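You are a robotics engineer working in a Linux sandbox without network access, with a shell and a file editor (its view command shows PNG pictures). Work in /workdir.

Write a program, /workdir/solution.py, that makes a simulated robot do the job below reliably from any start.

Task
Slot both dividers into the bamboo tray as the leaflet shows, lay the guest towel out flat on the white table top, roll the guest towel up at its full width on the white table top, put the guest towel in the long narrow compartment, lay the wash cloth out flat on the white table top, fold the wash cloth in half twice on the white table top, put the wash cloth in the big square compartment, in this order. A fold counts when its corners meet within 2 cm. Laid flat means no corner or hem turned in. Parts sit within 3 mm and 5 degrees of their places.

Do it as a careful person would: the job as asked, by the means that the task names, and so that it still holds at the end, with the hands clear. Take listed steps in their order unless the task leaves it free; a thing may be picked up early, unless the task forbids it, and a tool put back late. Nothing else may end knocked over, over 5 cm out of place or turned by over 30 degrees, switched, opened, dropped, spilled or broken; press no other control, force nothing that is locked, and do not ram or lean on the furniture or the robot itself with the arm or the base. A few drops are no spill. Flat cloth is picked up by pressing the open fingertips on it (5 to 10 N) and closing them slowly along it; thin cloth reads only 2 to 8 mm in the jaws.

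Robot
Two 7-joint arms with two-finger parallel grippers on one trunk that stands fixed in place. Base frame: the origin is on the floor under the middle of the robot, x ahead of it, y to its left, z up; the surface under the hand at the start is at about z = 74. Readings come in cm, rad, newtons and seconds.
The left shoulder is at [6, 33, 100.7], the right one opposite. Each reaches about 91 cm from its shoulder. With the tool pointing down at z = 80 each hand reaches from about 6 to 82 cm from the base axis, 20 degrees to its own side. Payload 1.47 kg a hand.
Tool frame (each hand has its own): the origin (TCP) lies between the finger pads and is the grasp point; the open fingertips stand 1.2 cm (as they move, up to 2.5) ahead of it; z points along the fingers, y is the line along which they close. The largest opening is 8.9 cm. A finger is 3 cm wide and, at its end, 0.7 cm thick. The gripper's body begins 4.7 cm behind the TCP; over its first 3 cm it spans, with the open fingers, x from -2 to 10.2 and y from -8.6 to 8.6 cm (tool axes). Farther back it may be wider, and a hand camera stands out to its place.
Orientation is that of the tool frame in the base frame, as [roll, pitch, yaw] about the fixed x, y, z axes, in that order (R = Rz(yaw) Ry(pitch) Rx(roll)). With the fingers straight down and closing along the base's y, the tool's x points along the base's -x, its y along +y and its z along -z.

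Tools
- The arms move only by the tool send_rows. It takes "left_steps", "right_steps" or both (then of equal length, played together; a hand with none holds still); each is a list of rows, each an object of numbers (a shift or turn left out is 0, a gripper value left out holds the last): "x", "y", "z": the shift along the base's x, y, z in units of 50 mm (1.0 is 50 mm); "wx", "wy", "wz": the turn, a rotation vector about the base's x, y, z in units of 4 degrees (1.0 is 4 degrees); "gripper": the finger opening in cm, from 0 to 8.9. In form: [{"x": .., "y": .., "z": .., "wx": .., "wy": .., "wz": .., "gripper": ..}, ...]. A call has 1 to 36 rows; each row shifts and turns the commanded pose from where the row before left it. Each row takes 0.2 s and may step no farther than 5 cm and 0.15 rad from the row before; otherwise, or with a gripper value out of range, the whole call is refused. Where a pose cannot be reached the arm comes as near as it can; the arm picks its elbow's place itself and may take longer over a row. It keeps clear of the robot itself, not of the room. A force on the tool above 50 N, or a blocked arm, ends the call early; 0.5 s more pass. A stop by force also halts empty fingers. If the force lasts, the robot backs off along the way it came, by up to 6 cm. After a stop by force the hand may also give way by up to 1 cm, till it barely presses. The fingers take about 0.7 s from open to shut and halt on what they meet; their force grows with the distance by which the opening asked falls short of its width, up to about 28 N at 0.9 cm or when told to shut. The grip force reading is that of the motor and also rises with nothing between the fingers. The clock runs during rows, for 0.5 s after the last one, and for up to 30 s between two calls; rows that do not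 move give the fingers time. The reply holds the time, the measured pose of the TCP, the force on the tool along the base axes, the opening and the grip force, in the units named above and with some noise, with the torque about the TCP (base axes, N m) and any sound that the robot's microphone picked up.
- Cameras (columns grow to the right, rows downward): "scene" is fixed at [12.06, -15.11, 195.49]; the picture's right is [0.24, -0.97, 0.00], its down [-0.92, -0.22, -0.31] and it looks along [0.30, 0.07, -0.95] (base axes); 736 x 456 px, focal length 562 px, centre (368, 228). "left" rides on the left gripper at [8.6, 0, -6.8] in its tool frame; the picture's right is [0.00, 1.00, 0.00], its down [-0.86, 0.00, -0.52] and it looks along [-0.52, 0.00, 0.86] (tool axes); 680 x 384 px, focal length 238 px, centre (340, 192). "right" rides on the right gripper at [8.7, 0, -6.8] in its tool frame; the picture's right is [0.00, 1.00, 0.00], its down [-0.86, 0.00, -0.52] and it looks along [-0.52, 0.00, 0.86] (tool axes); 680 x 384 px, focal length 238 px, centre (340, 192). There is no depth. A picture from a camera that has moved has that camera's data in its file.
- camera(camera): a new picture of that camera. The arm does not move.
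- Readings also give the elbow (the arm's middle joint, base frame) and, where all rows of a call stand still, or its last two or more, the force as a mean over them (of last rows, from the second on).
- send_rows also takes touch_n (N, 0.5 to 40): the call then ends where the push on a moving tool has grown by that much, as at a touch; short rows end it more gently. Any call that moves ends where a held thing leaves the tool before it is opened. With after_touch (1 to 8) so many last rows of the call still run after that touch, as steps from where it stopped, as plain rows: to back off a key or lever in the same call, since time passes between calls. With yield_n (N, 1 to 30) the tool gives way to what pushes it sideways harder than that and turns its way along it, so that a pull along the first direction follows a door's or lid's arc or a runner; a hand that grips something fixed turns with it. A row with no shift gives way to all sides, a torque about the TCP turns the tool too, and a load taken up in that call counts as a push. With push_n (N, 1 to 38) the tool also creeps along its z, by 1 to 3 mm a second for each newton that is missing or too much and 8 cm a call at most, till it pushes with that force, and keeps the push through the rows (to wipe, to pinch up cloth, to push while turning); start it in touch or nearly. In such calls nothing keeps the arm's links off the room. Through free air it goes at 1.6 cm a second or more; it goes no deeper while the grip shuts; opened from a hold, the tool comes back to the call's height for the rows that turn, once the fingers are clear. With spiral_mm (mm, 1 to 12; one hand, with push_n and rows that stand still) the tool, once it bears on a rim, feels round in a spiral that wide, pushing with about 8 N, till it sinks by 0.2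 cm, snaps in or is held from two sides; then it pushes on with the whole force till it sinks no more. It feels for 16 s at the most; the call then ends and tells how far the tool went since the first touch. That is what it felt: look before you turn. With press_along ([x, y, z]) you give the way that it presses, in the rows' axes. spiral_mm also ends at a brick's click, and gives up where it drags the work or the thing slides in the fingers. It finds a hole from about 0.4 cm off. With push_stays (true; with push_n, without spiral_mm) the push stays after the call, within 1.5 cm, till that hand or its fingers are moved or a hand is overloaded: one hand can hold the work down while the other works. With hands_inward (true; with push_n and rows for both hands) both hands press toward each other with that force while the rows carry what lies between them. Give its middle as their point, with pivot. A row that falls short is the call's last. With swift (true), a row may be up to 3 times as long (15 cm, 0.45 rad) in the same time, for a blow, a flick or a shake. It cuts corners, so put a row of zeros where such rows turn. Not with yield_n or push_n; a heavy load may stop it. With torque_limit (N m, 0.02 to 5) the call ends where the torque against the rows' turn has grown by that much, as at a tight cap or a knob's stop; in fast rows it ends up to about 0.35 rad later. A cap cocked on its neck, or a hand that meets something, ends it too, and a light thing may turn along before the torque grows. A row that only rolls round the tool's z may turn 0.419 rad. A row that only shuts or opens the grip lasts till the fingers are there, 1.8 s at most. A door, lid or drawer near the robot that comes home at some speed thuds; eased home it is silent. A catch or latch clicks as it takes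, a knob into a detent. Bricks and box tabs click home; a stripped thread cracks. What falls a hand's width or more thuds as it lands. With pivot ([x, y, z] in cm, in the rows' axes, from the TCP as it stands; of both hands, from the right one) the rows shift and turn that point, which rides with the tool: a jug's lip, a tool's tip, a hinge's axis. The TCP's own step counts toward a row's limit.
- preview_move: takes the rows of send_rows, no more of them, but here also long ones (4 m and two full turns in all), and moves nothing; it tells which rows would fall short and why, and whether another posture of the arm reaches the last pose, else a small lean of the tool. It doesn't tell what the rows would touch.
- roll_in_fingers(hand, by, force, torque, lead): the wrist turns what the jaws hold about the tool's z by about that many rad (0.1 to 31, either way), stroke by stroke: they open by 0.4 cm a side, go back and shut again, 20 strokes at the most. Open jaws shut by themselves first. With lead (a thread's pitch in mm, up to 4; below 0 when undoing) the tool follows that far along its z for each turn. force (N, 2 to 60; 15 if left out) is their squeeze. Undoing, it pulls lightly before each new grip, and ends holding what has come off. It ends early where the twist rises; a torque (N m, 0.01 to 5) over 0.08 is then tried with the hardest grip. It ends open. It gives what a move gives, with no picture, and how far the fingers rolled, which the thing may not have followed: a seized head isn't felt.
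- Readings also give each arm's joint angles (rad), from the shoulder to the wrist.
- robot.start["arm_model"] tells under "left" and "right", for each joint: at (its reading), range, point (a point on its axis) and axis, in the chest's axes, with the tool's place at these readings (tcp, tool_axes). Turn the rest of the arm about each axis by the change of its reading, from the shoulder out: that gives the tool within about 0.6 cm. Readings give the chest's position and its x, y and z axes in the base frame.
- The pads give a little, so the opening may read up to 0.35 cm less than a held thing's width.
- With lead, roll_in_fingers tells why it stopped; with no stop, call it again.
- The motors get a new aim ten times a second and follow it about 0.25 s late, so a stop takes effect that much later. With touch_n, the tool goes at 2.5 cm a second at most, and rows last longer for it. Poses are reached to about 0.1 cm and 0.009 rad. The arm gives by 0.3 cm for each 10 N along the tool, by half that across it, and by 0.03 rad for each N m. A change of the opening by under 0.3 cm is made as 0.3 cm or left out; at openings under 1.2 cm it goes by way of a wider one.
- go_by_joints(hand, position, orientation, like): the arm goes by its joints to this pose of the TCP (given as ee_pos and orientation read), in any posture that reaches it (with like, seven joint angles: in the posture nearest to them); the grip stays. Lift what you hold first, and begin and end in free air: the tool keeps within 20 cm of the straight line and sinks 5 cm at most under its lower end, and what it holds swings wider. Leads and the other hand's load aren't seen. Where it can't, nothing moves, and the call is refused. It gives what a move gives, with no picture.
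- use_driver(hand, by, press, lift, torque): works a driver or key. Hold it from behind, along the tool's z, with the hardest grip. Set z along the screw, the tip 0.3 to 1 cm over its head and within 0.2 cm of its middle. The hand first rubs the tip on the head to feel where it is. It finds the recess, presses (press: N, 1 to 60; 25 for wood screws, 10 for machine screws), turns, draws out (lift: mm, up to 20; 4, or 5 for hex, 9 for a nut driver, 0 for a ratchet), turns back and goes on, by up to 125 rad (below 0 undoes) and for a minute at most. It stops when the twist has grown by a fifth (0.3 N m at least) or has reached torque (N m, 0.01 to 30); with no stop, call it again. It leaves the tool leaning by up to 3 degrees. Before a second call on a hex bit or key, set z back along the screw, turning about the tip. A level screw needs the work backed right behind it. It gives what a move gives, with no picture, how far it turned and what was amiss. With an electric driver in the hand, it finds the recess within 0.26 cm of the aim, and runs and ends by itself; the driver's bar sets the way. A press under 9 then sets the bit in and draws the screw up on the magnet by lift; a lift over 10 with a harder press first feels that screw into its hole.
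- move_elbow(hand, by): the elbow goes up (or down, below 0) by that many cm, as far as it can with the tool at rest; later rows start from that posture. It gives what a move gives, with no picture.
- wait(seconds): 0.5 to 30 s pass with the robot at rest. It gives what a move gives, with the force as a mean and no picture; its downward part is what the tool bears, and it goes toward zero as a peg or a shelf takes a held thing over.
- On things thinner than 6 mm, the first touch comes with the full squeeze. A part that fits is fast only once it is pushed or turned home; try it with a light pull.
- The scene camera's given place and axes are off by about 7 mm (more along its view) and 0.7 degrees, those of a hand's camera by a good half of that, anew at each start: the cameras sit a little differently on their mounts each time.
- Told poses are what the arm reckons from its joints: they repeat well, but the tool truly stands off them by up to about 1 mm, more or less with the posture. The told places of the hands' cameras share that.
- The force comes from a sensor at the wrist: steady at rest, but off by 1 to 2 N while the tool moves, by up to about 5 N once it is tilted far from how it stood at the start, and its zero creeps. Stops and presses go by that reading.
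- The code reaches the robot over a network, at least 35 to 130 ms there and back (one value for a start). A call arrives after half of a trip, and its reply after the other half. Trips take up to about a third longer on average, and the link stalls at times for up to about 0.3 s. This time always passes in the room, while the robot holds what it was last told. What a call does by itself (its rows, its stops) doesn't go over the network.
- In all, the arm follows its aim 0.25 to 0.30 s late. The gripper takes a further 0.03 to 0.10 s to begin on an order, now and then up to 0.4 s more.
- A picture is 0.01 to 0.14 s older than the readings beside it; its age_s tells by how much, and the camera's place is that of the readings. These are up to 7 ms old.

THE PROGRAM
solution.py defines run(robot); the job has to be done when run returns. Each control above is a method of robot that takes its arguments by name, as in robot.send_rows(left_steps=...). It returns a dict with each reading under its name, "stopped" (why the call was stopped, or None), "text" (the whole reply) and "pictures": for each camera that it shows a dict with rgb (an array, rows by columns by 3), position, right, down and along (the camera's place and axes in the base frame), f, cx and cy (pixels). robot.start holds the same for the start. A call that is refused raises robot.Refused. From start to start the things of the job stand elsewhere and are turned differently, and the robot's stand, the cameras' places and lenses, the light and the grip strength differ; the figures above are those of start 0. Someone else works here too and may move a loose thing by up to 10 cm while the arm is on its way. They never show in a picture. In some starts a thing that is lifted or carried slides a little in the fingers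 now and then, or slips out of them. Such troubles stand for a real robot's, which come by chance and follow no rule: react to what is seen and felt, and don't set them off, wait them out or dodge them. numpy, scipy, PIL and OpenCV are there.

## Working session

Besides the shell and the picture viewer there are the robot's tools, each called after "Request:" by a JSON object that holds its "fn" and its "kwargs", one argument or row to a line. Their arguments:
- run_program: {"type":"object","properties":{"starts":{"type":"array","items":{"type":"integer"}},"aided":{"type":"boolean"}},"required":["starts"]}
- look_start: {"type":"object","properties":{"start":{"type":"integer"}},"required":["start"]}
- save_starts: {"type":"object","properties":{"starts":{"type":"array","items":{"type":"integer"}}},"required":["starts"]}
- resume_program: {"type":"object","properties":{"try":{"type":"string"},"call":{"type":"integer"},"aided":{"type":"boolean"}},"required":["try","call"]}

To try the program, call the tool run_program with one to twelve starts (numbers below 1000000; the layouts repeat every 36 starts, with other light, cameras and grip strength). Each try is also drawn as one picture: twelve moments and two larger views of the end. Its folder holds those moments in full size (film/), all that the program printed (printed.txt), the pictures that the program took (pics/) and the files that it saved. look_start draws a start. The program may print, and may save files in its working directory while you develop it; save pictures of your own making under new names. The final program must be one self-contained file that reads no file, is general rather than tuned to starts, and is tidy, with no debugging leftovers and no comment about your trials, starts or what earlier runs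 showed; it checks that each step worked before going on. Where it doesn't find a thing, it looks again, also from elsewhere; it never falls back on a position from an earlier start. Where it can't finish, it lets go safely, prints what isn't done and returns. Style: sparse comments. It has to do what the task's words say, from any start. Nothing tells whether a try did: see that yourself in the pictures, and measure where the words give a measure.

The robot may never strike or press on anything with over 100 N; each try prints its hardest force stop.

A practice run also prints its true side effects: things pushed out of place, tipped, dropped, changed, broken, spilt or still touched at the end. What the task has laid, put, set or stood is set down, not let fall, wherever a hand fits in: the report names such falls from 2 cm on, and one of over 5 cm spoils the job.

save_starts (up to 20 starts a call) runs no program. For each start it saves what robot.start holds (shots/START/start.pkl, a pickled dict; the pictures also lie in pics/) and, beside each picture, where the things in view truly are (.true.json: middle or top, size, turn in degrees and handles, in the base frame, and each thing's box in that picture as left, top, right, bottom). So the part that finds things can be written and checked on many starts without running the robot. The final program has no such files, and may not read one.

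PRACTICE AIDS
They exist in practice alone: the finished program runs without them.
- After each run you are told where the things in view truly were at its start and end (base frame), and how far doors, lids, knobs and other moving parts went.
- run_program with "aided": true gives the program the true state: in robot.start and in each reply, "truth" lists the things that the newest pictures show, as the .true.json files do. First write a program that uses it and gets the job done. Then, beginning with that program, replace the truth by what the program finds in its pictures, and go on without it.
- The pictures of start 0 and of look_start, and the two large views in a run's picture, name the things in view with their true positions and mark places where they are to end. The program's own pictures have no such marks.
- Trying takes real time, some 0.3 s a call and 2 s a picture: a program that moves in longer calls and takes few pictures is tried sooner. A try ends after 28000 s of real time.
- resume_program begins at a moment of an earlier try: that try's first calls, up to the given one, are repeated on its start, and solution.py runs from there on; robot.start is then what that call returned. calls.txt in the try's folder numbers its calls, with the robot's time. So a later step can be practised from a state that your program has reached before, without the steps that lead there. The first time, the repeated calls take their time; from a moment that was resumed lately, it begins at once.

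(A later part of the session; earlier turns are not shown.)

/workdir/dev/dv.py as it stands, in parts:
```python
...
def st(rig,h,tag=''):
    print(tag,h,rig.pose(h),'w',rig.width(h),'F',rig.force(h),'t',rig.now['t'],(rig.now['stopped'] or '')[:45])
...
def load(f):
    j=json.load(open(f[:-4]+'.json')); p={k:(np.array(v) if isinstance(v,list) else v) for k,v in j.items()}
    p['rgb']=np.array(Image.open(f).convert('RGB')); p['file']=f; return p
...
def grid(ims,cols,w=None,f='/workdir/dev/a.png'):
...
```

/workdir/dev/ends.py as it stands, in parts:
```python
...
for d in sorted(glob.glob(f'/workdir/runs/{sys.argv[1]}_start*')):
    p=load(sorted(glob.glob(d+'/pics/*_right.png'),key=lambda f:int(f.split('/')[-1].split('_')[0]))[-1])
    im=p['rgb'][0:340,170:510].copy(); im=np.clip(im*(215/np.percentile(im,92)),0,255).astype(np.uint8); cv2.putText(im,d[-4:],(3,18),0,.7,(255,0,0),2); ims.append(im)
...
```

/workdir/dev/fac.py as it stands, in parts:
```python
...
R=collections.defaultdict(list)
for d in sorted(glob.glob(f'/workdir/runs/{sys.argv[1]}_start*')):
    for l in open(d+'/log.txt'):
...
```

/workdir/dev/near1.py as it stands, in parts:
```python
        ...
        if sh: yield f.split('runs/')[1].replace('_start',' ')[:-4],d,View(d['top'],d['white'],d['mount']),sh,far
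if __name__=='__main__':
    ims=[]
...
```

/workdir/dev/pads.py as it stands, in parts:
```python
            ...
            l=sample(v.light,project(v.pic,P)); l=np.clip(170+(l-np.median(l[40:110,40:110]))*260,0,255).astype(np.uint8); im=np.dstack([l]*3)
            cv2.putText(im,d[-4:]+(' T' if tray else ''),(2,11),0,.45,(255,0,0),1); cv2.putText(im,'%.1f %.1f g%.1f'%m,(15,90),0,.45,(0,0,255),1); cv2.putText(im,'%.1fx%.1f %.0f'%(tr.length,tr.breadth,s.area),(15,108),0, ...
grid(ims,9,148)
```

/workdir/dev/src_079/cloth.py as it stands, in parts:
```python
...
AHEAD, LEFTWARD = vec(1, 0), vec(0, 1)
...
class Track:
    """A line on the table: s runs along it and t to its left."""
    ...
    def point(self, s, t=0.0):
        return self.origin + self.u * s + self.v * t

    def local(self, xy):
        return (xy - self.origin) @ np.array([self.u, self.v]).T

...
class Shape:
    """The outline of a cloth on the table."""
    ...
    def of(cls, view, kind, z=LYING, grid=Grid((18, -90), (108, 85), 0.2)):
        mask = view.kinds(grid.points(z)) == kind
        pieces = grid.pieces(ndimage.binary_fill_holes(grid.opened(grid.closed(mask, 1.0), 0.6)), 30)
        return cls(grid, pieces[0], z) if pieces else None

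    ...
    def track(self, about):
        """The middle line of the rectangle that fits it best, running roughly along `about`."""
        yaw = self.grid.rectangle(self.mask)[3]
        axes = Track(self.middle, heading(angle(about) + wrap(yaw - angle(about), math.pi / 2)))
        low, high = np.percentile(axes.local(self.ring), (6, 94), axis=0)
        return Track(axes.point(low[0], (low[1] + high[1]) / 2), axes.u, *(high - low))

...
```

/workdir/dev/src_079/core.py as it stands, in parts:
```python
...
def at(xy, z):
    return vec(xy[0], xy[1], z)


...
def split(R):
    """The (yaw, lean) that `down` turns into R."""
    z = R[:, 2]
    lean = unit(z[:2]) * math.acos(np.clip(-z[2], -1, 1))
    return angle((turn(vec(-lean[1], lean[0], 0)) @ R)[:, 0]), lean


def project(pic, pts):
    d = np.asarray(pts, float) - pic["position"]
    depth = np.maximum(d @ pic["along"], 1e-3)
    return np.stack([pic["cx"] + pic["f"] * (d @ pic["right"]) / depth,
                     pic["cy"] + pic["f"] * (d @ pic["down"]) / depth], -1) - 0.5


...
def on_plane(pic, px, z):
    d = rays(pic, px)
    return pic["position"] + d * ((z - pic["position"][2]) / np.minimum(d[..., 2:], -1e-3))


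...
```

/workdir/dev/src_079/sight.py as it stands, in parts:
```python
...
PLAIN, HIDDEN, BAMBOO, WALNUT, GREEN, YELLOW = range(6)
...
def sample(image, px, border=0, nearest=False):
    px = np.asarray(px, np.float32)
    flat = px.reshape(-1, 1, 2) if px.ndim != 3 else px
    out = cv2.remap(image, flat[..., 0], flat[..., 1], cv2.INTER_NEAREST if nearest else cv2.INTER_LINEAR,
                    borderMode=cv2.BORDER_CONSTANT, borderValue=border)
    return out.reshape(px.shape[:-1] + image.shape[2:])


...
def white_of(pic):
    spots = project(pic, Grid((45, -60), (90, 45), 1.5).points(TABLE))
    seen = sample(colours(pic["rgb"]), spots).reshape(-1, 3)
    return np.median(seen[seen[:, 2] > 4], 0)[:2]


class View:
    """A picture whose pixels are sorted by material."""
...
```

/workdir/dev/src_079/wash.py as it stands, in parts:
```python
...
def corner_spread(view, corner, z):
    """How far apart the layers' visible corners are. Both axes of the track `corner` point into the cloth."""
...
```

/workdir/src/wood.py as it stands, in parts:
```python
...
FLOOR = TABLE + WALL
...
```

View /workdir/dev/a.png

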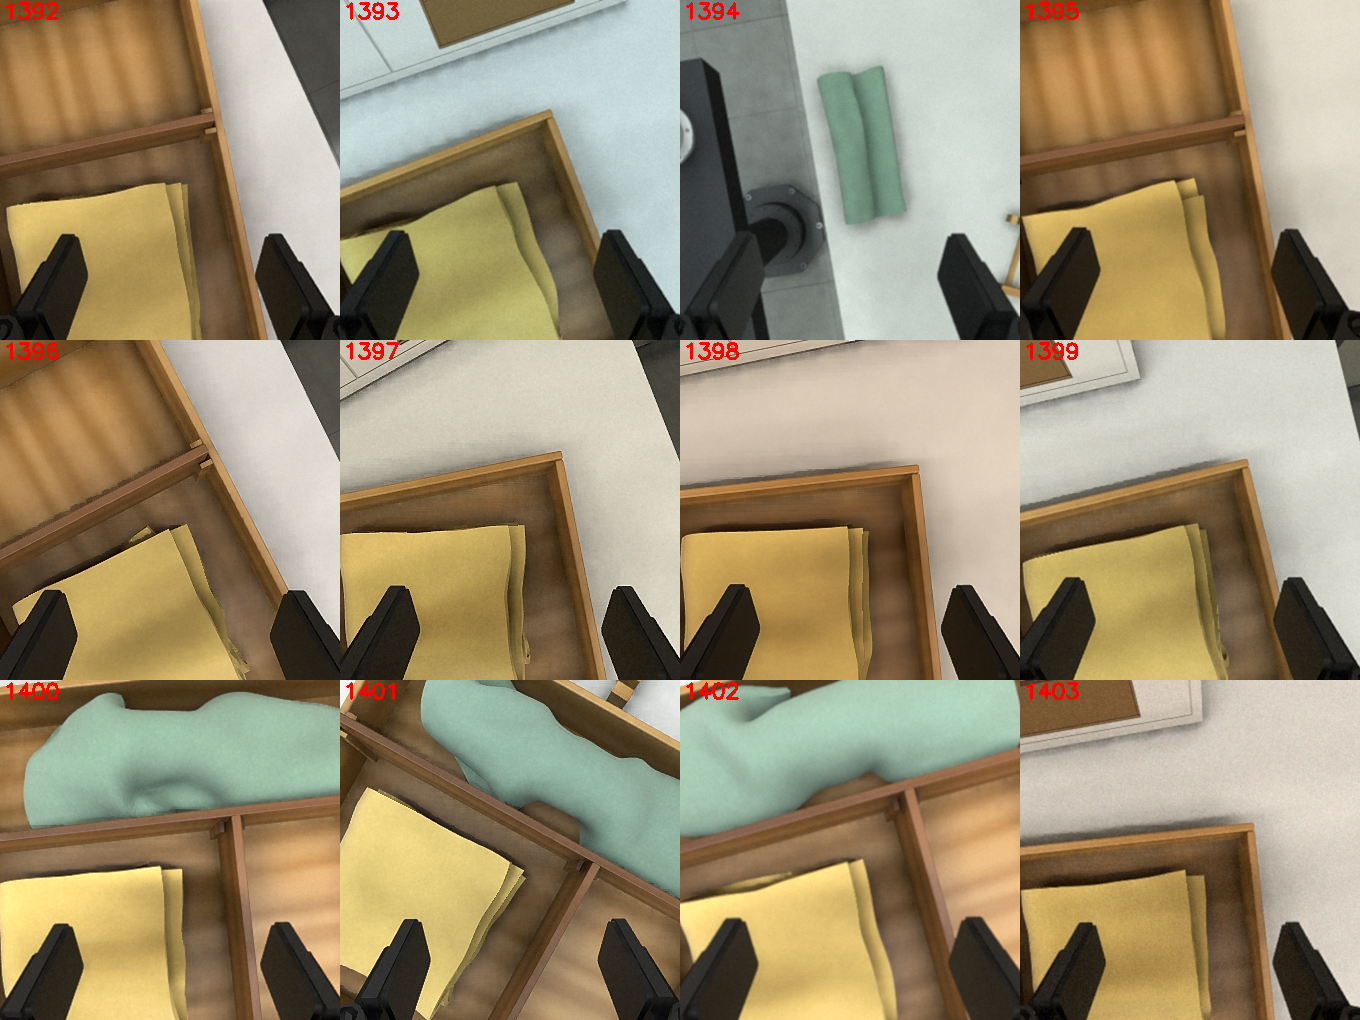

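```bash
cd /workdir; ls runs/079_start1395 | head -30; ls runs/078_start*/ | head -40; ls runs/077_*/n*.pkl | wc -l; ls runs/078_*/o*.pkl | wc -l; ls dev; cat dev/dv.py; cat dev/x_w2.py
```

```text
calls.txt
film
film.png
pics
printed.txt
solution.py
runs/078_start1380/:
calls.txt
film
film.png
log.txt
m01.pkl
m01.png
m02.pkl
m02.png
m03.pkl
m03.png
o02.pkl
o03.pkl
pics
printed.txt
solution.py
v01.pkl
v01g.png
v02.pkl
v02g.png
v03.pkl
v03g.png
v04.pkl
v04g.png
v05.pkl
v05w.png
v06.pkl
v06w.png
v07.pkl
v07w.png
v08.pkl
v08w.png
v09.pkl
v09w.png
v10.pkl
v10w.png
v11.pkl
v11w.png
v12.pkl
v12w.png
53
33
__pycache__
a.png
b.png
build.py
chk6.py
cloth_v1.py
clothlog.py
drv_flat.py
drv_full.py
drv_wood.py
dv.py
ed.py
ends.py
f1.py
f1chk.py
f1gap.py
f1pics.py
fac.py
folds.py
hooks.py
lg.sh
m0.png
m1.png
m2.png
midarc.py
midchk.py
midchk2.py
mont.py
near1.py
near2.py
off.py
pad2.py
pad3.py
pad4.py
pad5.py
padchk.py
pads.py
padsum.py
rag.py
rolls.py
rows.py
sheet.py
sk.py
sm.py
src_055
src_059
src_061
src_066
src_067
src_079
story.py
t_div.py
t_flat.py
t_pinch.py
t_wood.py
tab.py
tr1.py
vs.py
x_fac.py
x_fold.py
x_pad.py
x_roll.py
x_sec.py
x_stow.py
x_two.py
x_w.py
x_w2.py
import sys; sys.path.insert(0,'/workdir/src')
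from core import *
import pickle, time
from PIL import Image
np.set_printoptions(precision=2,suppress=True,linewidth=160)
def truth(rig):
    return {t['name']:t for t in rig.now.get('truth',[])}
def ortho(pic,x0,x1,y0,y1,z=74.2,s=10):
    xs=x1-(np.arange(int((x1-x0)*s))+.5)/s; ys=y1-(np.arange(int((y1-y0)*s))+.5)/s
    P=np.stack([*np.meshgrid(xs,ys,indexing='ij'),np.full((len(xs),len(ys)),z)],-1)
    uv=project(pic,P).astype(np.float32)
    return cv2.remap(pic['rgb'],uv[...,0],uv[...,1],cv2.INTER_CUBIC)
_n=[0]
def snap(rig,cam,tag='',names=('guest towel','wash cloth'),quiet=False):
    pic=rig.picture(cam); T=truth(rig)
    _n[0]+=1
    im=pic['rgb'].copy()
    for n in names:
        if n in T:
            for i,c in enumerate(T[n]['own_corners']):
                u=project(pic,vec(*c)); 
                if np.abs(u).max()<3000: cv2.circle(im,tuple(int(v) for v in u),2,(255,0,0),-1); cv2.putText(im,str(i),(int(u[0])+3,int(u[1])),0,.4,(255,0,0),1)
    cv2.putText(im,f'{_n[0]} {tag}',(5,20),0,.7,(0,0,255),2)
    Image.fromarray(im).save(f's{_n[0]:02d}.png')
    pickle.dump(dict(pic=pic,now={k:v for k,v in rig.now.items() if k!='pictures'},tag=tag,cam=cam),open(f's{_n[0]:02d}.pkl','wb'))
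    if not quiet and names[0] in T: print(_n[0],tag,{k:v for k,v in T[names[0]].items() if k not in('name','corners')})
    return pic
def st(rig,h,tag=''):
    print(tag,h,rig.pose(h),'w',rig.width(h),'F',rig.force(h),'t',rig.now['t'],(rig.now['stopped'] or '')[:45])
def pinch(rig,h,xy,yaw,w=4.0,lean=(0,0),push=7,z0=81):
    P=pose(at(xy,z0),yaw,lean,w)
    rig.move({h:[moved(P,dz=6),P]}); 
    rig.move({h:moved(P,dz=-10)},touch_n=4); st(rig,h,'touch')
    rig.send({h:[dict(gripper=float(g)) for g in [w,w,*np.linspace(w,0,8),0,0]]},push_n=push); st(rig,h,'shut')
def corners(rig,n='guest towel'):
    return np.array(truth(rig)[n]['own_corners'])
def sides(c): return np.round([norm(c[i]-c[(i+1)%4]) for i in range(4)],1)

_Rig=Rig
class Rig(_Rig):
    def __init__(self,robot):
        if 'arm_model' not in robot.start or 'left_ee_pos' not in robot.start:
            s=robot.wait(seconds=0.5); s['arm_model']=pickle.load(open('/workdir/shots/0/start.pkl','rb'))['arm_model']
            robot.start=s
        super().__init__(robot)
        for h in HANDS:
            if self.now[h+'_grasp_force']>8: self.grip[h]=0.0
def pin(rig,spec,w=6.0,push=7,z0=80,hi=8,n=6):
    # spec: hand -> (xy,yaw,lean)
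    P={h:pose(at(s[0],z0),s[1],s[2],w) for h,s in spec.items()}
    rig.move({h:[moved(p,dz=hi),p] for h,p in P.items()})
    for h,p in P.items():
        rig.move({h:moved(p,dz=76.0-z0)},touch_n=3)
    rig.send({h:[dict(gripper=float(g)) for g in [w,*np.linspace(w,0,n),0]] for h in P},push_n=push)
    for h in P: st(rig,h,'shut')
def cyaw(rig,h,xy,d,away=None):
    b=rig.bearing(h,xy); ys=[b+wrap(angle(d)+s*math.pi/2-b) for s in (1,-1)]
    if away is not None: return min(ys,key=lambda y:heading(y)@unit(away-xy)+(abs(y-b)>2.6)*9)
    return min(ys,key=lambda y:abs(y-b))
def both(rig): return rig.pose('left'),rig.pose('right')
def pairpose(mid,a,half,z,ya,yb,lean=(0,0),g=0):
    n=heading(a)
    return pose(at(mid+half*n,z),ya,lean,g),pose(at(mid-half*n,z),yb,lean,g)
def carry(rig,mid,a,half,z,ya,yb,lean=(0,0),speed=18,n=6,z1=None):
    L,R=both(rig); m0=(L[:2]+R[:2])/2; a0=angle(L[:2]-R[:2]); h0=norm(L[:2]-R[:2])/2
    ls,rs=[],[]
    for t in np.linspace(0,1,n+1)[1:]:
        l,r=pairpose(m0+(mid-m0)*t,a0+wrap(a-a0)*t,h0+(half-h0)*t,L[2]+(z-L[2])*min(1,t*1.5),L[3]+(ya-L[3])*t,R[3]+(yb-R[3])*t)
        l[4:6]=L[4:6]+(vec(*lean)-L[4:6])*t; r[4:6]=R[4:6]+(vec(*lean)-R[4:6])*t
        ls.append(l); rs.append(r)
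    rig.move({'left':ls,'right':rs},speed=speed)
def stretch(rig,upto=52):
    L,R=both(rig); n=unit(L[:3]-R[:3]); d=(upto-norm(L[:3]-R[:3]))/2
    rig.move({'left':moved(L,*(n*d)),'right':moved(R,*(-n*d))},speed=5,touch_n=3)
    L,R=both(rig); print('stretch',norm(L[:3]-R[:3]),rig.force('left'),rig.force('right'),rig.width('left'),rig.width('right'),rig.now['t'])
    return norm(L[:3]-R[:3])
def release(rig,w=5,up=8):
    L,R=both(rig)
    rig.move({h:[moved(P,grip=w/2),moved(P,grip=w),moved(P,grip=w),moved(P,dz=up,grip=w)] for h,P in zip(HANDS,(L,R))})
_send=_Rig.send
def _s(self,rows,**o):
    r=_send(self,rows,**o)
    if r and not ('touch_n' in o and 'as much as was asked' in r): print('STOP',self.now['t'],r[:230])
    return r
Rig.send=_s
D=math.radians
def two(rig,pts,ys=(30,14),speed=10,**o):
    # pts: (tip x, tip z, lean deg (fingers toward +x), grip); the point is the fingertip centre
    out={h:[] for h in HANDS}
    for x,z,l,g in pts:
        ext=tipext(g)
        for h,y,yaw in zip(HANDS,ys,(90,-90)):
            out[h].append(pose((x-ext*math.sin(D(l)),y,z+ext*math.cos(D(l))),D(yaw),(D(l),0),g))
    return rig.move(out,speed=speed,**o)
def tipext(g): return float(np.interp(g,[0,2,3,4.5,6,7.5,8.9],[2.5,2.52,2.48,2.35,2.1,1.72,1.2]))
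def side(rig,x,tag='',back=True):
    L=rig.pose('left')
    rig.move({'left':[moved(L,dz=5,grip=8.9),pose((x,47,86),D(90),(0,-.3))]})
    pic=snap(rig,'left',tag)
    im=np.array(Image.open(f's{_n[0]:02d}.png'))[::-1,::-1][134:384,140:540].copy(); cv2.putText(im,f'{_n[0]} {tag}',(5,20),0,.6,(0,0,255),2); Image.fromarray(im).save(f's{_n[0]:02d}.png')
    if back: rig.move({'left':[moved(L,dz=5)]})
def prof(rig,tag='',cam='left',yend=35.3,xr=(29,59),quiet=False):
    # rectified view on the vertical plane through the roll's end
    pic=rig.picture(cam); _n[0]+=1; s=24
    xs=xr[0]+(np.arange(int((xr[1]-xr[0])*s))+.5)/s; zs=82-(np.arange(9*s)+.5)/s
    X,Z=np.meshgrid(xs,zs); uv=project(pic,np.stack([X,np.full_like(X,yend),Z],-1)).astype(np.float32)
    im=cv2.remap(pic['rgb'],uv[...,0],uv[...,1],cv2.INTER_CUBIC)
    im=(255*(im/255.)**0.75).astype(np.uint8)
    for x in range(int(xr[0])+1,int(xr[1])):
        u=int((x-xr[0])*s); cv2.line(im,(u,9*s-(12 if x%5==0 else 5)),(u,9*s),(255,0,0),1)
        if x%5==0: cv2.putText(im,str(x),(u+2,9*s-4),0,.45,(255,0,0),1)
    cv2.putText(im,f'{_n[0]} {tag}',(5,20),0,.6,(0,0,255),2); Image.fromarray(im).save(f's{_n[0]:02d}.png')
    pickle.dump(dict(pic=pic,now={k:v for k,v in rig.now.items() if k!='pictures'},tag=tag,cam=cam),open(f's{_n[0]:02d}.pkl','wb'))
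    t=truth(rig).get('guest towel')
    if t and not quiet: print(_n[0],tag,t['top_z'],[(c[0],c[2]) for c in t['own_corners']],{k:v for k,v in t.items() if k not in('name','corners','centre','top_z','own_corners')},rig.width('left'))
def side(rig,x,tag='',**k):
    L=rig.pose('left')
    rig.move({'left':[moved(L,dz=3,grip=8.9),pose((x,38,84),D(90),(0,-.45)),pose((x,39,80.5),D(90),(0,-.45))]},speed=24)
    prof(rig,tag,**k)
    rig.move({'left':[pose((x,38,84),D(90),(0,-.45)),moved(L,dz=3)]},speed=24)
def palm(rig,pts,ys=(29.5,14.5),g=4,speed=6,lean=0,**o):
    out={h:[pose((x-tip_reach(g)*math.sin(D(lean)),y,z+tip_reach(g)*math.cos(D(lean))+1.5*abs(math.sin(D(lean)))),0,(D(lean),0),g) for x,z in pts] for h,y in zip(HANDS,ys)}
    return rig.move(out,speed=speed,**o)
def green(rgb):
    f=cv2.GaussianBlur(rgb,(0,0),1).astype(float)+4
    return (np.log(f[...,1]/f[...,0])>0.06)
def side(rig,x,tag='',yend=35.3,**k):
    L=rig.pose('left')
    rig.move({'left':[moved(L,dz=3),pose((x,40,85),D(90),(0,-.3)),pose((x,40,80.5),D(90),(0,-.45))]},speed=24)
    pic=rig.picture('left') if 0 else None
    prof(rig,tag,yend=yend,xr=(round(x)-12,round(x)+12),**k)
    pic=rig.now['pictures']['left']; m=green(pic['rgb'])
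    xs=np.arange(x-10,x+10,.05); nose=x+10
    for z in (74.5,74.9,75.3,75.7):
        uv=project(pic,np.stack([xs,0*xs+yend-.7,0*xs+z],-1)).round().astype(int)
        ok=(uv[:,0]>=0)&(uv[:,0]<680)&(uv[:,1]>=0)&(uv[:,1]<384); g=np.zeros(len(xs),bool); g[ok]=m[uv[ok,1],uv[ok,0]]
        if g.any(): nose=min(nose,xs[g.argmax()])
    rig.move({'left':[pose((x,40,85),D(90),(0,-.3)),moved(L,dz=3)]},speed=24)
    return nose
def jaw(xr,zr,l,g,real=None):
    # from the rear finger's inner tip edge to the middle between the tips
    w=g if real is None else real
    return (xr+w/2*math.cos(D(l)),zr+w/2*math.sin(D(l)),l,g)
import json,glob,os
def load(f):
    j=json.load(open(f[:-4]+'.json')); p={k:(np.array(v) if isinstance(v,list) else v) for k,v in j.items()}
    p['rgb']=np.array(Image.open(f).convert('RGB')); p['file']=f; return p
def pics(run,cam='*'):
    return [load(f) for f in sorted(glob.glob(f'/workdir/runs/{run}/pics/*_{cam}.png'))]
def truth0(s):
    T={}
    for f in glob.glob(f'/workdir/shots/{s%36}/pics/*.true.json'):
        for t in json.load(open(f))['things']: T[t['name']]=t
    return T
def grid(ims,cols,w=None,f='/workdir/dev/a.png'):
    w=w or max(i.shape[1] for i in ims)
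    ims=[cv2.resize(i,(w,int(i.shape[0]*w/i.shape[1])),interpolation=cv2.INTER_AREA if w<i.shape[1] else cv2.INTER_CUBIC) for i in ims]
    h=max(i.shape[0] for i in ims); out=[]
    for i in ims:
        o=np.zeros((h,w,3),np.uint8); o[:i.shape[0]]=i if i.ndim==3 else i[...,None]; out.append(o)
    while len(out)%cols: out.append(np.zeros((h,w,3),np.uint8))
    Image.fromarray(np.vstack([np.hstack(out[i:i+cols]) for i in range(0,len(out),cols)])).save(f)
import sys; sys.path[:0]=['/workdir/dev']
from clothlog import *
H='right'
def st4(c): nl,nr,fl,fr=np.array(T(c)['own_corners'])[c.order]; return np.array([fr,nr,nl,fl])
def stack(c,sh): loc=sh.track(LEFTWARD).local(st4(c)[:,:2]); return loc-loc[1:3].mean(0)
def mx(c): return distance.pdist(st4(c)[:,:2]).max()
def halved(c,sh):
    k=st4(c); return max(norm((k[0]-k[1])[:2]),norm((k[2]-k[3])[:2]))<2.6
WashCloth.halved=halved
WashCloth.corners_meet=lambda *a:True
def close(c,sh,base):
    b=c.b; tr=sh.track(LEFTWARD); k=Track(tr.point(0,-tr.breadth/2),tr.u); vs=[]
    for s,t in ((1,1),(0,-6),(-5,0)):
        e=k.point(s,t); vs.append(b.look(H,eye_pose(at(e,base+20),b.bearing(H,e)),88).raw)
    pickle.dump(dict(views=vs,corner=k,white=b.white[H],mount=b.mount[H],stack=st4(c),base=base),open(f'o{M[0]:02d}.pkl','wb'))
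def phase(c,tag,u):
    c.b.picture(H)
    if not T(c): return
    k=st4(c); loc=Track(c.tip(H)[:2],-perp(u)*-1).local(k[:,:2]) ; log('PH',tag,'s',loc[:,0].round(1),'t',loc[:,1].round(1),'z',(k[:,2]-c.tip(H)[2]).round(1))
def ridge(c,sh,base,spot,side,lean):
    b=c.b; track=sh.track(LEFTWARD); line=Track(track.point(track.length/2),track.v); yaw=b.yaw(H,line.origin,angle(line.v),math.pi)
    u=heading(angle(line.u)+wrap(b.tray.yaw-angle(line.u),math.pi/2))
    def over(s,z,t=0,l=0):
        return c.reaching(H,at(Track(b.tray.p[:2],u).point(spot[0]+.5+s,spot[1]+t),FLOOR+z),yaw+wrap(angle(u)-angle(line.u)),u*l,way=perp(u))
    c.pinch({H:Pinch(line.point(*spot),line.u)},{H:yaw},8.0,6,push=8); c.w=b.width(H); z=c.tip(H)[2]-base; phase(c,'shut',line.u)
    c.stroke(line,{H:spot},[(0,3,0,0),(0,7,lean,0),(0,18,lean,0)],8); phase(c,'hang',line.u)
    b.go({H:over(-8,18,side,lean)},16); b.go({H:[over(-8,8.5,side,lean),over(-5,6.5,side*.8,lean*.6),over(-1.5,3.5,side*.3),over(0,z+.3)]},8); phase(c,'land',u)
    b.send({H:[{}]+[{"gripper":float(g)} for g in np.linspace(c.w,8.5,8)[1:]]+[{}]},push_n=8)
    b.go({H:moved(b.pose(H),dz=8)},10); phase(c,'free',u)
VAR={'L':((1.5,1.0),2.2,0),'M':((1.5,2.3),1.2,0),'K':((1.5,1.8),1.2,.6)}
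def measure(c,tag,k,a,m):
    b=c.b; c.place=b.tray.p[:2]; c.view=b.look_down(H,c.place,30); r=c.quartered(FLOOR,15.1,12) is not None
    sh=Shape.of(c.view,c.kind,FLOOR+1.6); tr=sh.track(LEFTWARD); d=stack(c,sh)-a
    log('STOWED',tag,k,r,'%.1f>%.1f'%(m,mx(c)),'w',c.w,'%.1fx%.1f'%(tr.length,tr.breadth),'top %.1f'%(T(c)['top_z']-FLOOR),'ds',d[:,0].round(1),'dt',d[:,1].round(1),'img',M[0])
    close(c,sh,FLOOR); return sh
def run(robot):
    b=Bench(robot); t=Towel(b); c=WashCloth(b); CAP[0]=640
    try:
        b.survey(); b.find_lane(); t.park()
        for n in range(5):
            sh=c.flatten(t,n>0)
            try:
                sh=c.first_fold(sh)
                if not sh: continue
                c.attempt(c.second_fold,sh); sh=Shape.of(c.view,c.kind,TABLE+1.6); base=TABLE
                for k in range(2):
                    if mx(c)>3.0: break
                    v='LMK'[(START+n+k)%3]; a,m=stack(c,sh),mx(c); ridge(c,sh,base,*VAR[v]); base=FLOOR; sh=measure(c,v,k,a,m)
                if b.now['t']>CAP[0]-170: break
            except (Slipped,Blocked) as e: log('EXC',str(e)[:60]); c.set_down()
    except Failed as e: log('FAILED',e)
```

```bash
cd /workdir; sed -n 1,140p src/sight.py; nproc
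```

```text
from core import *

# ---------------------------------------------------------------- seeing

TABLE = 74.0
TRAY = vec(30.8, 34.2, 4.5)
WALL = 0.6
LONG = vec(32.8, 0.6, 5.0)
SHORT = vec(19.3, 0.6, 5.0)
CROSS = vec(-5.0, 3.8)  # where the dividers meet, in the tray's frame
PLAIN, HIDDEN, BAMBOO, WALNUT, GREEN, YELLOW = range(6)


def remount(pic, mount):
    """The picture's camera, shifted by mount[:3] and turned by mount[3:] in its own axes."""
    axes = np.array([pic["right"], pic["down"], pic["along"]], float).T
    new = axes @ turn(mount[3:])
    return {**pic, "position": np.array(pic["position"]) + axes @ mount[:3],
            "right": new[:, 0], "down": new[:, 1], "along": new[:, 2]}


def sample(image, px, border=0, nearest=False):
    px = np.asarray(px, np.float32)
    flat = px.reshape(-1, 1, 2) if px.ndim != 3 else px
    out = cv2.remap(image, flat[..., 0], flat[..., 1], cv2.INTER_NEAREST if nearest else cv2.INTER_LINEAR,
                    borderMode=cv2.BORDER_CONSTANT, borderValue=border)
    return out.reshape(px.shape[:-1] + image.shape[2:])


def colours(rgb):
    """Per pixel: log red/green, log green/blue and log brightness."""
    f = np.log(cv2.GaussianBlur(rgb.astype(np.float32), (0, 0), 0.8) + 3)
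    return np.stack([f[..., 0] - f[..., 1], f[..., 1] - f[..., 2], f[..., 1]], -1)


class Grid:
    """A patch of the table seen from above: rows along x, columns along y."""

    def __init__(self, low, high, step):
        self.low, self.step = np.asarray(low, float), step
        self.xy = np.stack(np.meshgrid(np.arange(low[0], high[0], step), np.arange(low[1], high[1], step),
                                       indexing="ij"), -1)

    def points(self, z):
        return np.dstack([self.xy, np.full(self.xy.shape[:2], z)])

    @classmethod
    def around(cls, xy, radius, step):
        return cls(xy[:2] - radius, xy[:2] + radius, step)

    def cell(self, xy):
        return ((np.asarray(xy) - self.low) / self.step)[..., ::-1]

    def disc(self, diameter):
        n = int(diameter / self.step) | 1
        return cv2.getStructuringElement(cv2.MORPH_ELLIPSE, (n, n))

    def opened(self, mask, diameter):
        return cv2.morphologyEx(mask.astype(np.uint8), cv2.MORPH_OPEN, self.disc(diameter)) > 0

    def closed(self, mask, diameter):
        return cv2.morphologyEx(mask.astype(np.uint8), cv2.MORPH_CLOSE, self.disc(diameter)) > 0

    def area(self, mask):
        return float(mask.sum()) * self.step ** 2

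    def pieces(self, mask, least):
        labels, count = ndimage.label(mask, np.ones((3, 3)))
        sizes = np.bincount(labels.ravel())[1:] * self.step ** 2
        return [labels == k + 1 for k in np.argsort(-sizes) if sizes[k] >= least]

    def rectangle(self, mask):
        """Middle, length, breadth and heading of the smallest rectangle round the mask."""
        c, (a, b), degrees = cv2.minAreaRect(self.xy[mask].astype(np.float32))
        return vec(*c), max(a, b), min(a, b), math.radians(degrees + (0 if a >= b else 90))


WHOLE = Grid((15, -100), (115, 85), 0.3)


def white_of(pic):
    spots = project(pic, Grid((45, -60), (90, 45), 1.5).points(TABLE))
    seen = sample(colours(pic["rgb"]), spots).reshape(-1, 3)
    return np.median(seen[seen[:, 2] > 4], 0)[:2]


class View:
    """A picture whose pixels are sorted by material."""

    def __init__(self, pic, white, mount):
        self.raw, self.pic = pic, remount(pic, mount)
        c = colours(pic["rgb"])
        a, b, self.light = c[..., 0] - white[0], c[..., 1] - white[1], c[..., 2]
        self.tint = np.hypot(a, b)
        self.level = np.percentile(self.light[self.tint < 0.1], 80)
        rgb = cv2.GaussianBlur(pic["rgb"].astype(np.float32), (0, 0), 0.6)
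        self.warmth = rgb[..., 0] - rgb[..., 2] * np.float32(math.exp(white.sum()))
        self.shade = -rgb[..., 1]
        kind = np.full(a.shape, PLAIN, np.uint8)
        kind[self.light < self.level - 1.0] = HIDDEN
        lit = c[..., 2] + np.maximum(a, 0) > self.level - 1.75
        kind[lit & (self.tint > 0.21) & (a > 0) & (b > 0)] = BAMBOO
        kind[lit & (a > 0.14) & (b > 0.04) & (b < np.maximum(2 * a - 0.19, 1.05 * a))] = WALNUT
        kind[lit & (b > 0.22) & (a < 0.39 * b)] = YELLOW
        kind[lit & (a < -0.1) & (b > -0.02) & (b < -1.5 * a)] = GREEN
        self.kind = kind

    def kinds(self, pts):
        return sample(self.kind, project(self.pic, pts), HIDDEN, nearest=True)

    def hide(self, box, margin):
        self.kind[silhouette(self.pic, box, margin)] = HIDDEN

    def upright(self, grid, kinds, heights):
        """Where these materials fill all these heights, as far as this view can tell."""
        return np.all([np.isin(self.kinds(grid.points(z)), kinds) for z in heights], 0)

    def ripple(self, middle, along, half=1.1):
        """How much the brightness changes along a short line; None where it is out of sight."""
        line = middle + np.linspace(-half, half, 23)[:, None] * along
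        if (self.kinds(line) == HIDDEN).mean() > 0.5:
            return None
        return float(np.abs(np.diff(sample(self.light, project(self.pic, line)))).sum())


class Box:
    SIGNS = np.array([[x, y, z] for x in (-1, 1) for y in (-1, 1) for z in (-1, 1)], float)

    def __init__(self, size, p, R):
        self.size, self.p, self.R = size, np.asarray(p, float), R

    @classmethod
    def standing(cls, size, xy, yaw, foot=TABLE):
        return cls(size, at(xy, foot + size[2] / 2), turn(UP * yaw))

    @property
    def yaw(self):
        return angle(self.R[:, 0])

    def point(self, local):
2
```

```bash
cd /workdir; cat > dev/ob.py <<'E'
import sys; sys.path[:0]=['/workdir/src','/workdir/dev']
from dv import load, grid
from wash import *
import glob,pickle
rows=[]
for f in sorted(glob.glob('/workdir/runs/078_*/o*.pkl')):
    d=pickle.load(open(f,'rb')); k=d['corner']; st=d['stack']; loc=k.local(st[:,:2]); mx=distance.pdist(st[:,:2]).max()
    v=View(d['views'][0],d['white'],d['mount'])
    rows.append((mx,f,d,loc,corner_spread(v,k,d['base']+1.6)))
rows.sort(key=lambda r:-r[0])
ims=[]
for mx,f,d,loc,cs in rows:
    print(f[-17:],'%.1f %.1f'%(mx,cs),loc[:,0].round(1),loc[:,1].round(1),(d['stack'][:,2]-d['base']).round(1))
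    if cs>2.0 or mx<1.7: continue
    for i in (0,1,2):
        v=View(d['views'][i],d['white'],d['mount']); k=d['corner']
        s=np.arange(5,-2.5,-.035); t=np.arange(-2.5,3.5,.035)
        P=np.array([[at(k.point(a,b),d['base']+.8) for a in s] for b in t])
        im=sample(v.pic['rgb'],project(v.pic,P)); im=np.clip(im*(235/np.percentile(im,95)),0,255).astype(np.uint8).copy()
        for j,c in enumerate(d['stack']):
            q=k.local(on_plane(v.pic,project(v.pic,c),d['base']+.8)[:2]); cv2.circle(im,(int((5-q[0])/.035),int((q[1]+2.5)/.035)),2,[(255,0,0),(0,160,0),(0,0,255),(255,255,255)][j],-1)
        cv2.putText(im,f[-12:-4]+' %.1f/%.1f'%(mx,cs),(2,165),0,.45,(0,0,255),1); ims.append(im)
grid(ims,6,215)
E
python3 dev/ob.py
```

```text
start1391/o03.pkl 4.1 4.2 [1.  1.4 0.1 3.8] [ 0.5 -0.2  1.6 -0.2] [0.3 0.6 1.5 2.2]
start1381/o03.pkl 4.1 1.6 [ 1.8 -0.2  0.2  0.9] [ 3.7  0.7 -0.   1.6] [0.4 0.5 1.  1.7]
start1387/o02.pkl 3.9 2.7 [0.5 0.8 0.9 2.7] [ 0.9  1.7  3.  -0.5] [0.3 0.9 1.6 1.9]
start1384/o06.pkl 3.7 3.8 [ 0.5  1.  -0.   3.1] [1.1 0.5 2.1 0.1] [0.3 0.6 1.4 1.7]
start1391/o02.pkl 2.9 3.1 [ 1.   0.7 -0.   2.4] [0.8 0.4 1.8 0.1] [0.3 0.8 1.8 2.1]
start1384/o05.pkl 2.8 3.0 [0.6 0.5 0.1 2.5] [1.3 0.8 1.8 0.3] [0.3 0.8 1.5 1.6]
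start1386/o03.pkl 2.6 2.4 [0.8 0.5 0.1 2.6] [ 0.7  0.2  0.1 -0.3] [0.3 0.8 1.3 2. ]
start1388/o03.pkl 2.3 2.1 [ 0.3 -0.7  0.2  1.5] [1.1 1.3 0.8 0.6] [0.3 1.3 2.  2.2]
start1382/o03.pkl 2.3 2.1 [ 0.1 -0.6 -0.2  1.6] [1.  1.1 0.6 0.5] [0.3 1.2 1.6 3.1]
start1385/o03.pkl 2.3 1.6 [ 1.  -0.2 -0.   1.5] [2.3 1.3 0.5 0. ] [0.3 0.8 1.3 1.8]
start1390/o02.pkl 2.2 1.8 [2.2 0.6 0.7 0.4] [0.3 0.5 0.  1.6] [0.3 1.2 1.9 2.6]
start1382/o02.pkl 2.1 2.0 [ 0.5 -0.5  0.1  1.5] [0.9 0.9 0.2 0.4] [0.3 1.1 1.6 2.9]
start1389/o02.pkl 2.1 2.1 [ 1.4 -0.3  0.9  1.4] [-0.2  0.9  0.2  0.7] [0.3 1.3 1.8 2.9]
start1388/o02.pkl 2.0 1.9 [ 0.5 -0.7  0.3  1.3] [1.  0.9 0.5 0.3] [0.3 1.2 1.9 2.3]
start1390/o06.pkl 1.9 1.8 [ 0.4 -0.3  0.3  1.5] [0.8 1.1 0.5 0.6] [0.3 0.7 1.6 2.1]
start1391/o05.pkl 1.9 2.1 [ 0.8 -0.1 -0.1  1.6] [0.4 0.8 0.5 1.2] [0.3 0.7 1.3 2.1]
start1382/o06.pkl 1.8 2.2 [1.5 1.3 0.2 1.7] [-0.  -0.5  1.   0.9] [0.3 1.1 1.4 2.5]
start1380/o03.pkl 1.8 1.9 [ 1.4 -0.3  0.5  0.9] [0.4 0.6 0.1 1.9] [0.3 1.  1.7 2.1]
start1390/o05.pkl 1.8 1.8 [ 0.6 -0.2  0.3  1.6] [1.  0.8 0.5 0.4] [0.3 0.8 1.6 2.2]
start1389/o03.pkl 1.7 1.6 [ 0.8 -0.5  0.8  1.2] [1.5 1.2 0.6 0.8] [0.3 0.9 1.7 2.8]
start1391/o06.pkl 1.7 1.6 [ 0.5 -0.4 -0.2  1.3] [1.6 1.7 1.  1.7] [0.3 0.8 1.2 2. ]
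start1390/o03.pkl 1.7 1.5 [1.9 0.2 0.7 1.1] [0.9 1.2 0.  1.3] [0.3 1.4 1.9 2.5]
start1381/o02.pkl 1.7 1.7 [ 1.  -0.   0.1  0.9] [ 1.   0.2 -0.1  1.5] [0.4 1.1 1.9 2.4]
start1382/o05.pkl 1.7 1.9 [1.4 1.2 0.3 2. ] [ 0.1 -0.4  0.7  0.4] [0.3 1.  1.4 2.5]
start1383/o02.pkl 1.6 1.6 [0.8 0.  0.1 1.7] [1.4 0.6 0.3 0.4] [0.4 1.2 1.7 2.3]
start1380/o02.pkl 1.6 1.7 [ 1.1 -0.3  0.6  0.9] [ 0.6  0.8 -0.1  1.4] [0.3 1.1 1.6 2.1]
start1386/o02.pkl 1.6 1.7 [0.9 0.3 0.1 1.8] [ 0.6  0.3  0.1 -0. ] [0.3 0.8 1.3 2.2]
start1387/o05.pkl 1.6 1.5 [1.5 1.2 1.  2.6] [ 0.9  0.5  0.1 -0.1] [0.6 1.3 2.  2.1]
start1383/o03.pkl 1.6 1.2 [ 0.4 -0.2  0.2  1.2] [1.8 1.4 0.7 0.7] [0.6 1.3 1.6 2.2]
start1385/o02.pkl 1.6 1.4 [ 0.9 -0.1 -0.1  1.3] [1.1 0.8 0.3 0.2] [0.3 1.  1.7 2.2]
start1384/o03.pkl 1.5 1.4 [1.3 0.  0.6 1.2] [1.9 1.3 0.5 0.8] [0.3 1.2 1.7 2.1]
start1387/o04.pkl 1.5 1.5 [0.5 0.2 0.  1.5] [1.6 1.2 0.4 0.5] [0.5 1.3 2.  2. ]
start1384/o02.pkl 1.1 0.7 [ 0.7 -0.3 -0.1  0.8] [0.7 0.9 0.6 0.7] [0.3 1.3 1.9 2.2]
```

View /workdir/dev/a.png

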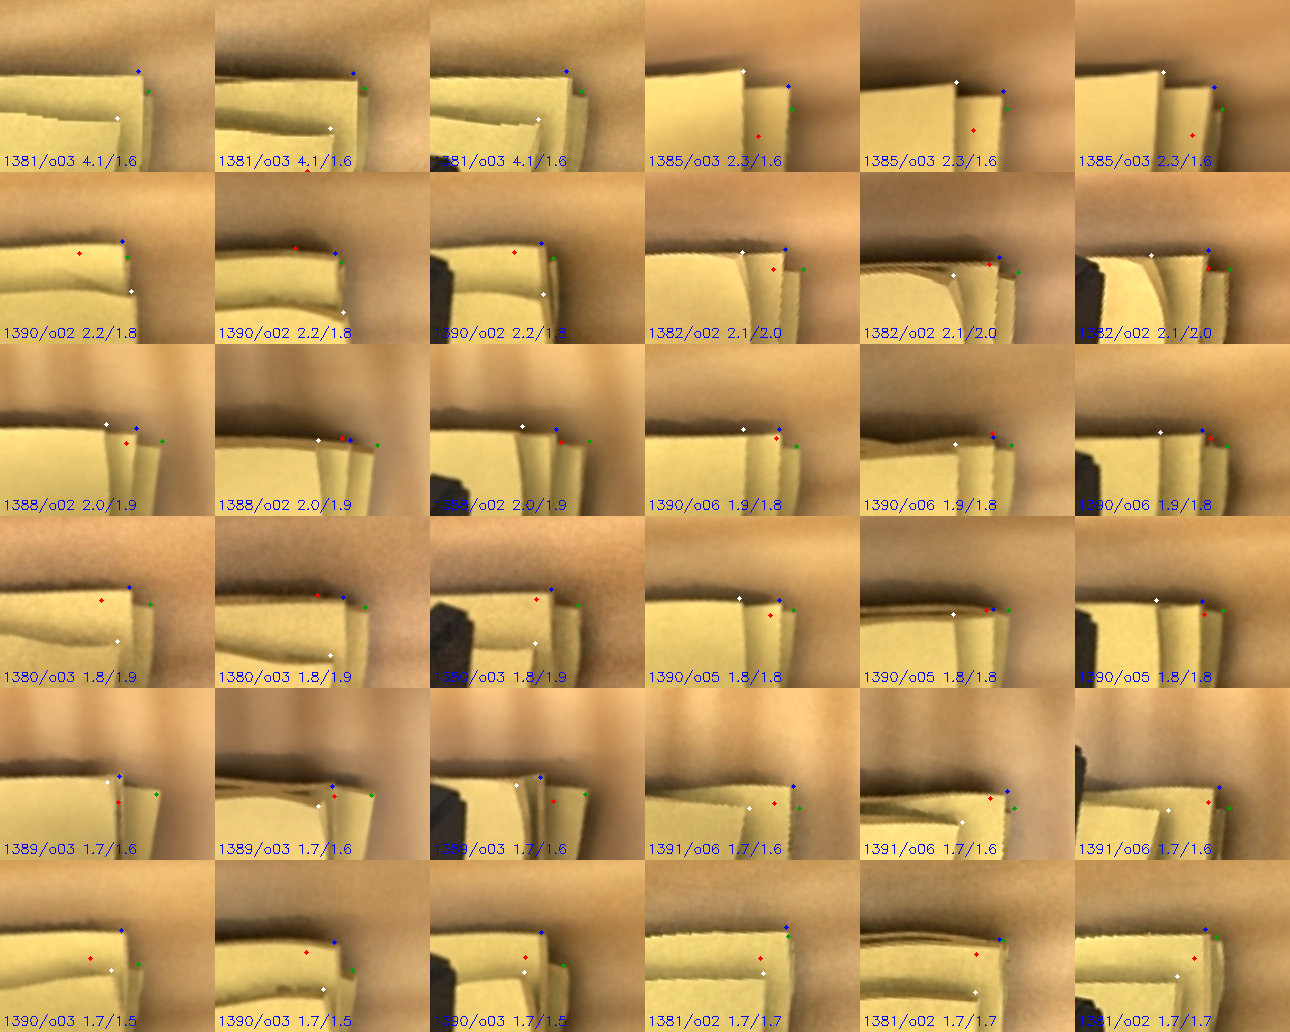

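```bash
cd /workdir; cat > dev/ec.py <<'E'
import sys; sys.path[:0]=['/workdir/src','/workdir/dev']
from dv import load, grid
from wash import *
import glob
ims=[]
def lastpair(d):
    fs=sorted(glob.glob(d+'/pics/*_right.png'),key=lambda f:int(f.split('/')[-1].split('_')[0]))
    w=white_of(load(fs[1])); return [View(load(f),w,np.zeros(6)) for f in fs[-2:]]
if __name__=='__main__':
  for d in sorted(glob.glob(f'/workdir/runs/{sys.argv[1]}_start*')):
    a,v=lastpair(d); sh=Shape.of(a,YELLOW,FLOOR+1.6)
    if not sh or sh.middle[1]>0: continue
    tr=sh.track(LEFTWARD); k=Track(tr.point(0,-tr.breadth/2),tr.u); cs=corner_spread(v,k,sh.z)
    s=np.arange(9,-2.5,-.035); t=np.arange(-2.5,7,.035)
    P=np.array([[at(k.point(a,b),sh.z) for a in s] for b in t])
    im=sample(v.pic['rgb'],project(v.pic,P)); im=np.clip(im*(235/np.percentile(im,95)),0,255).astype(np.uint8).copy()
    for i in range(-2,9): cv2.line(im,(int((9-i)/.035),0),(int((9-i)/.035),6),(0,0,255),1)
    cv2.putText(im,d[-4:]+' %.1f %.1fx%.1f'%(cs,tr.length,tr.breadth),(2,265),0,.55,(0,0,255),1); ims.append(im)
  grid(ims,4,329)
E
python3 dev/ec.py 079; cat runs/079_start1395/printed.txt | head
```

```text
(no output)
```

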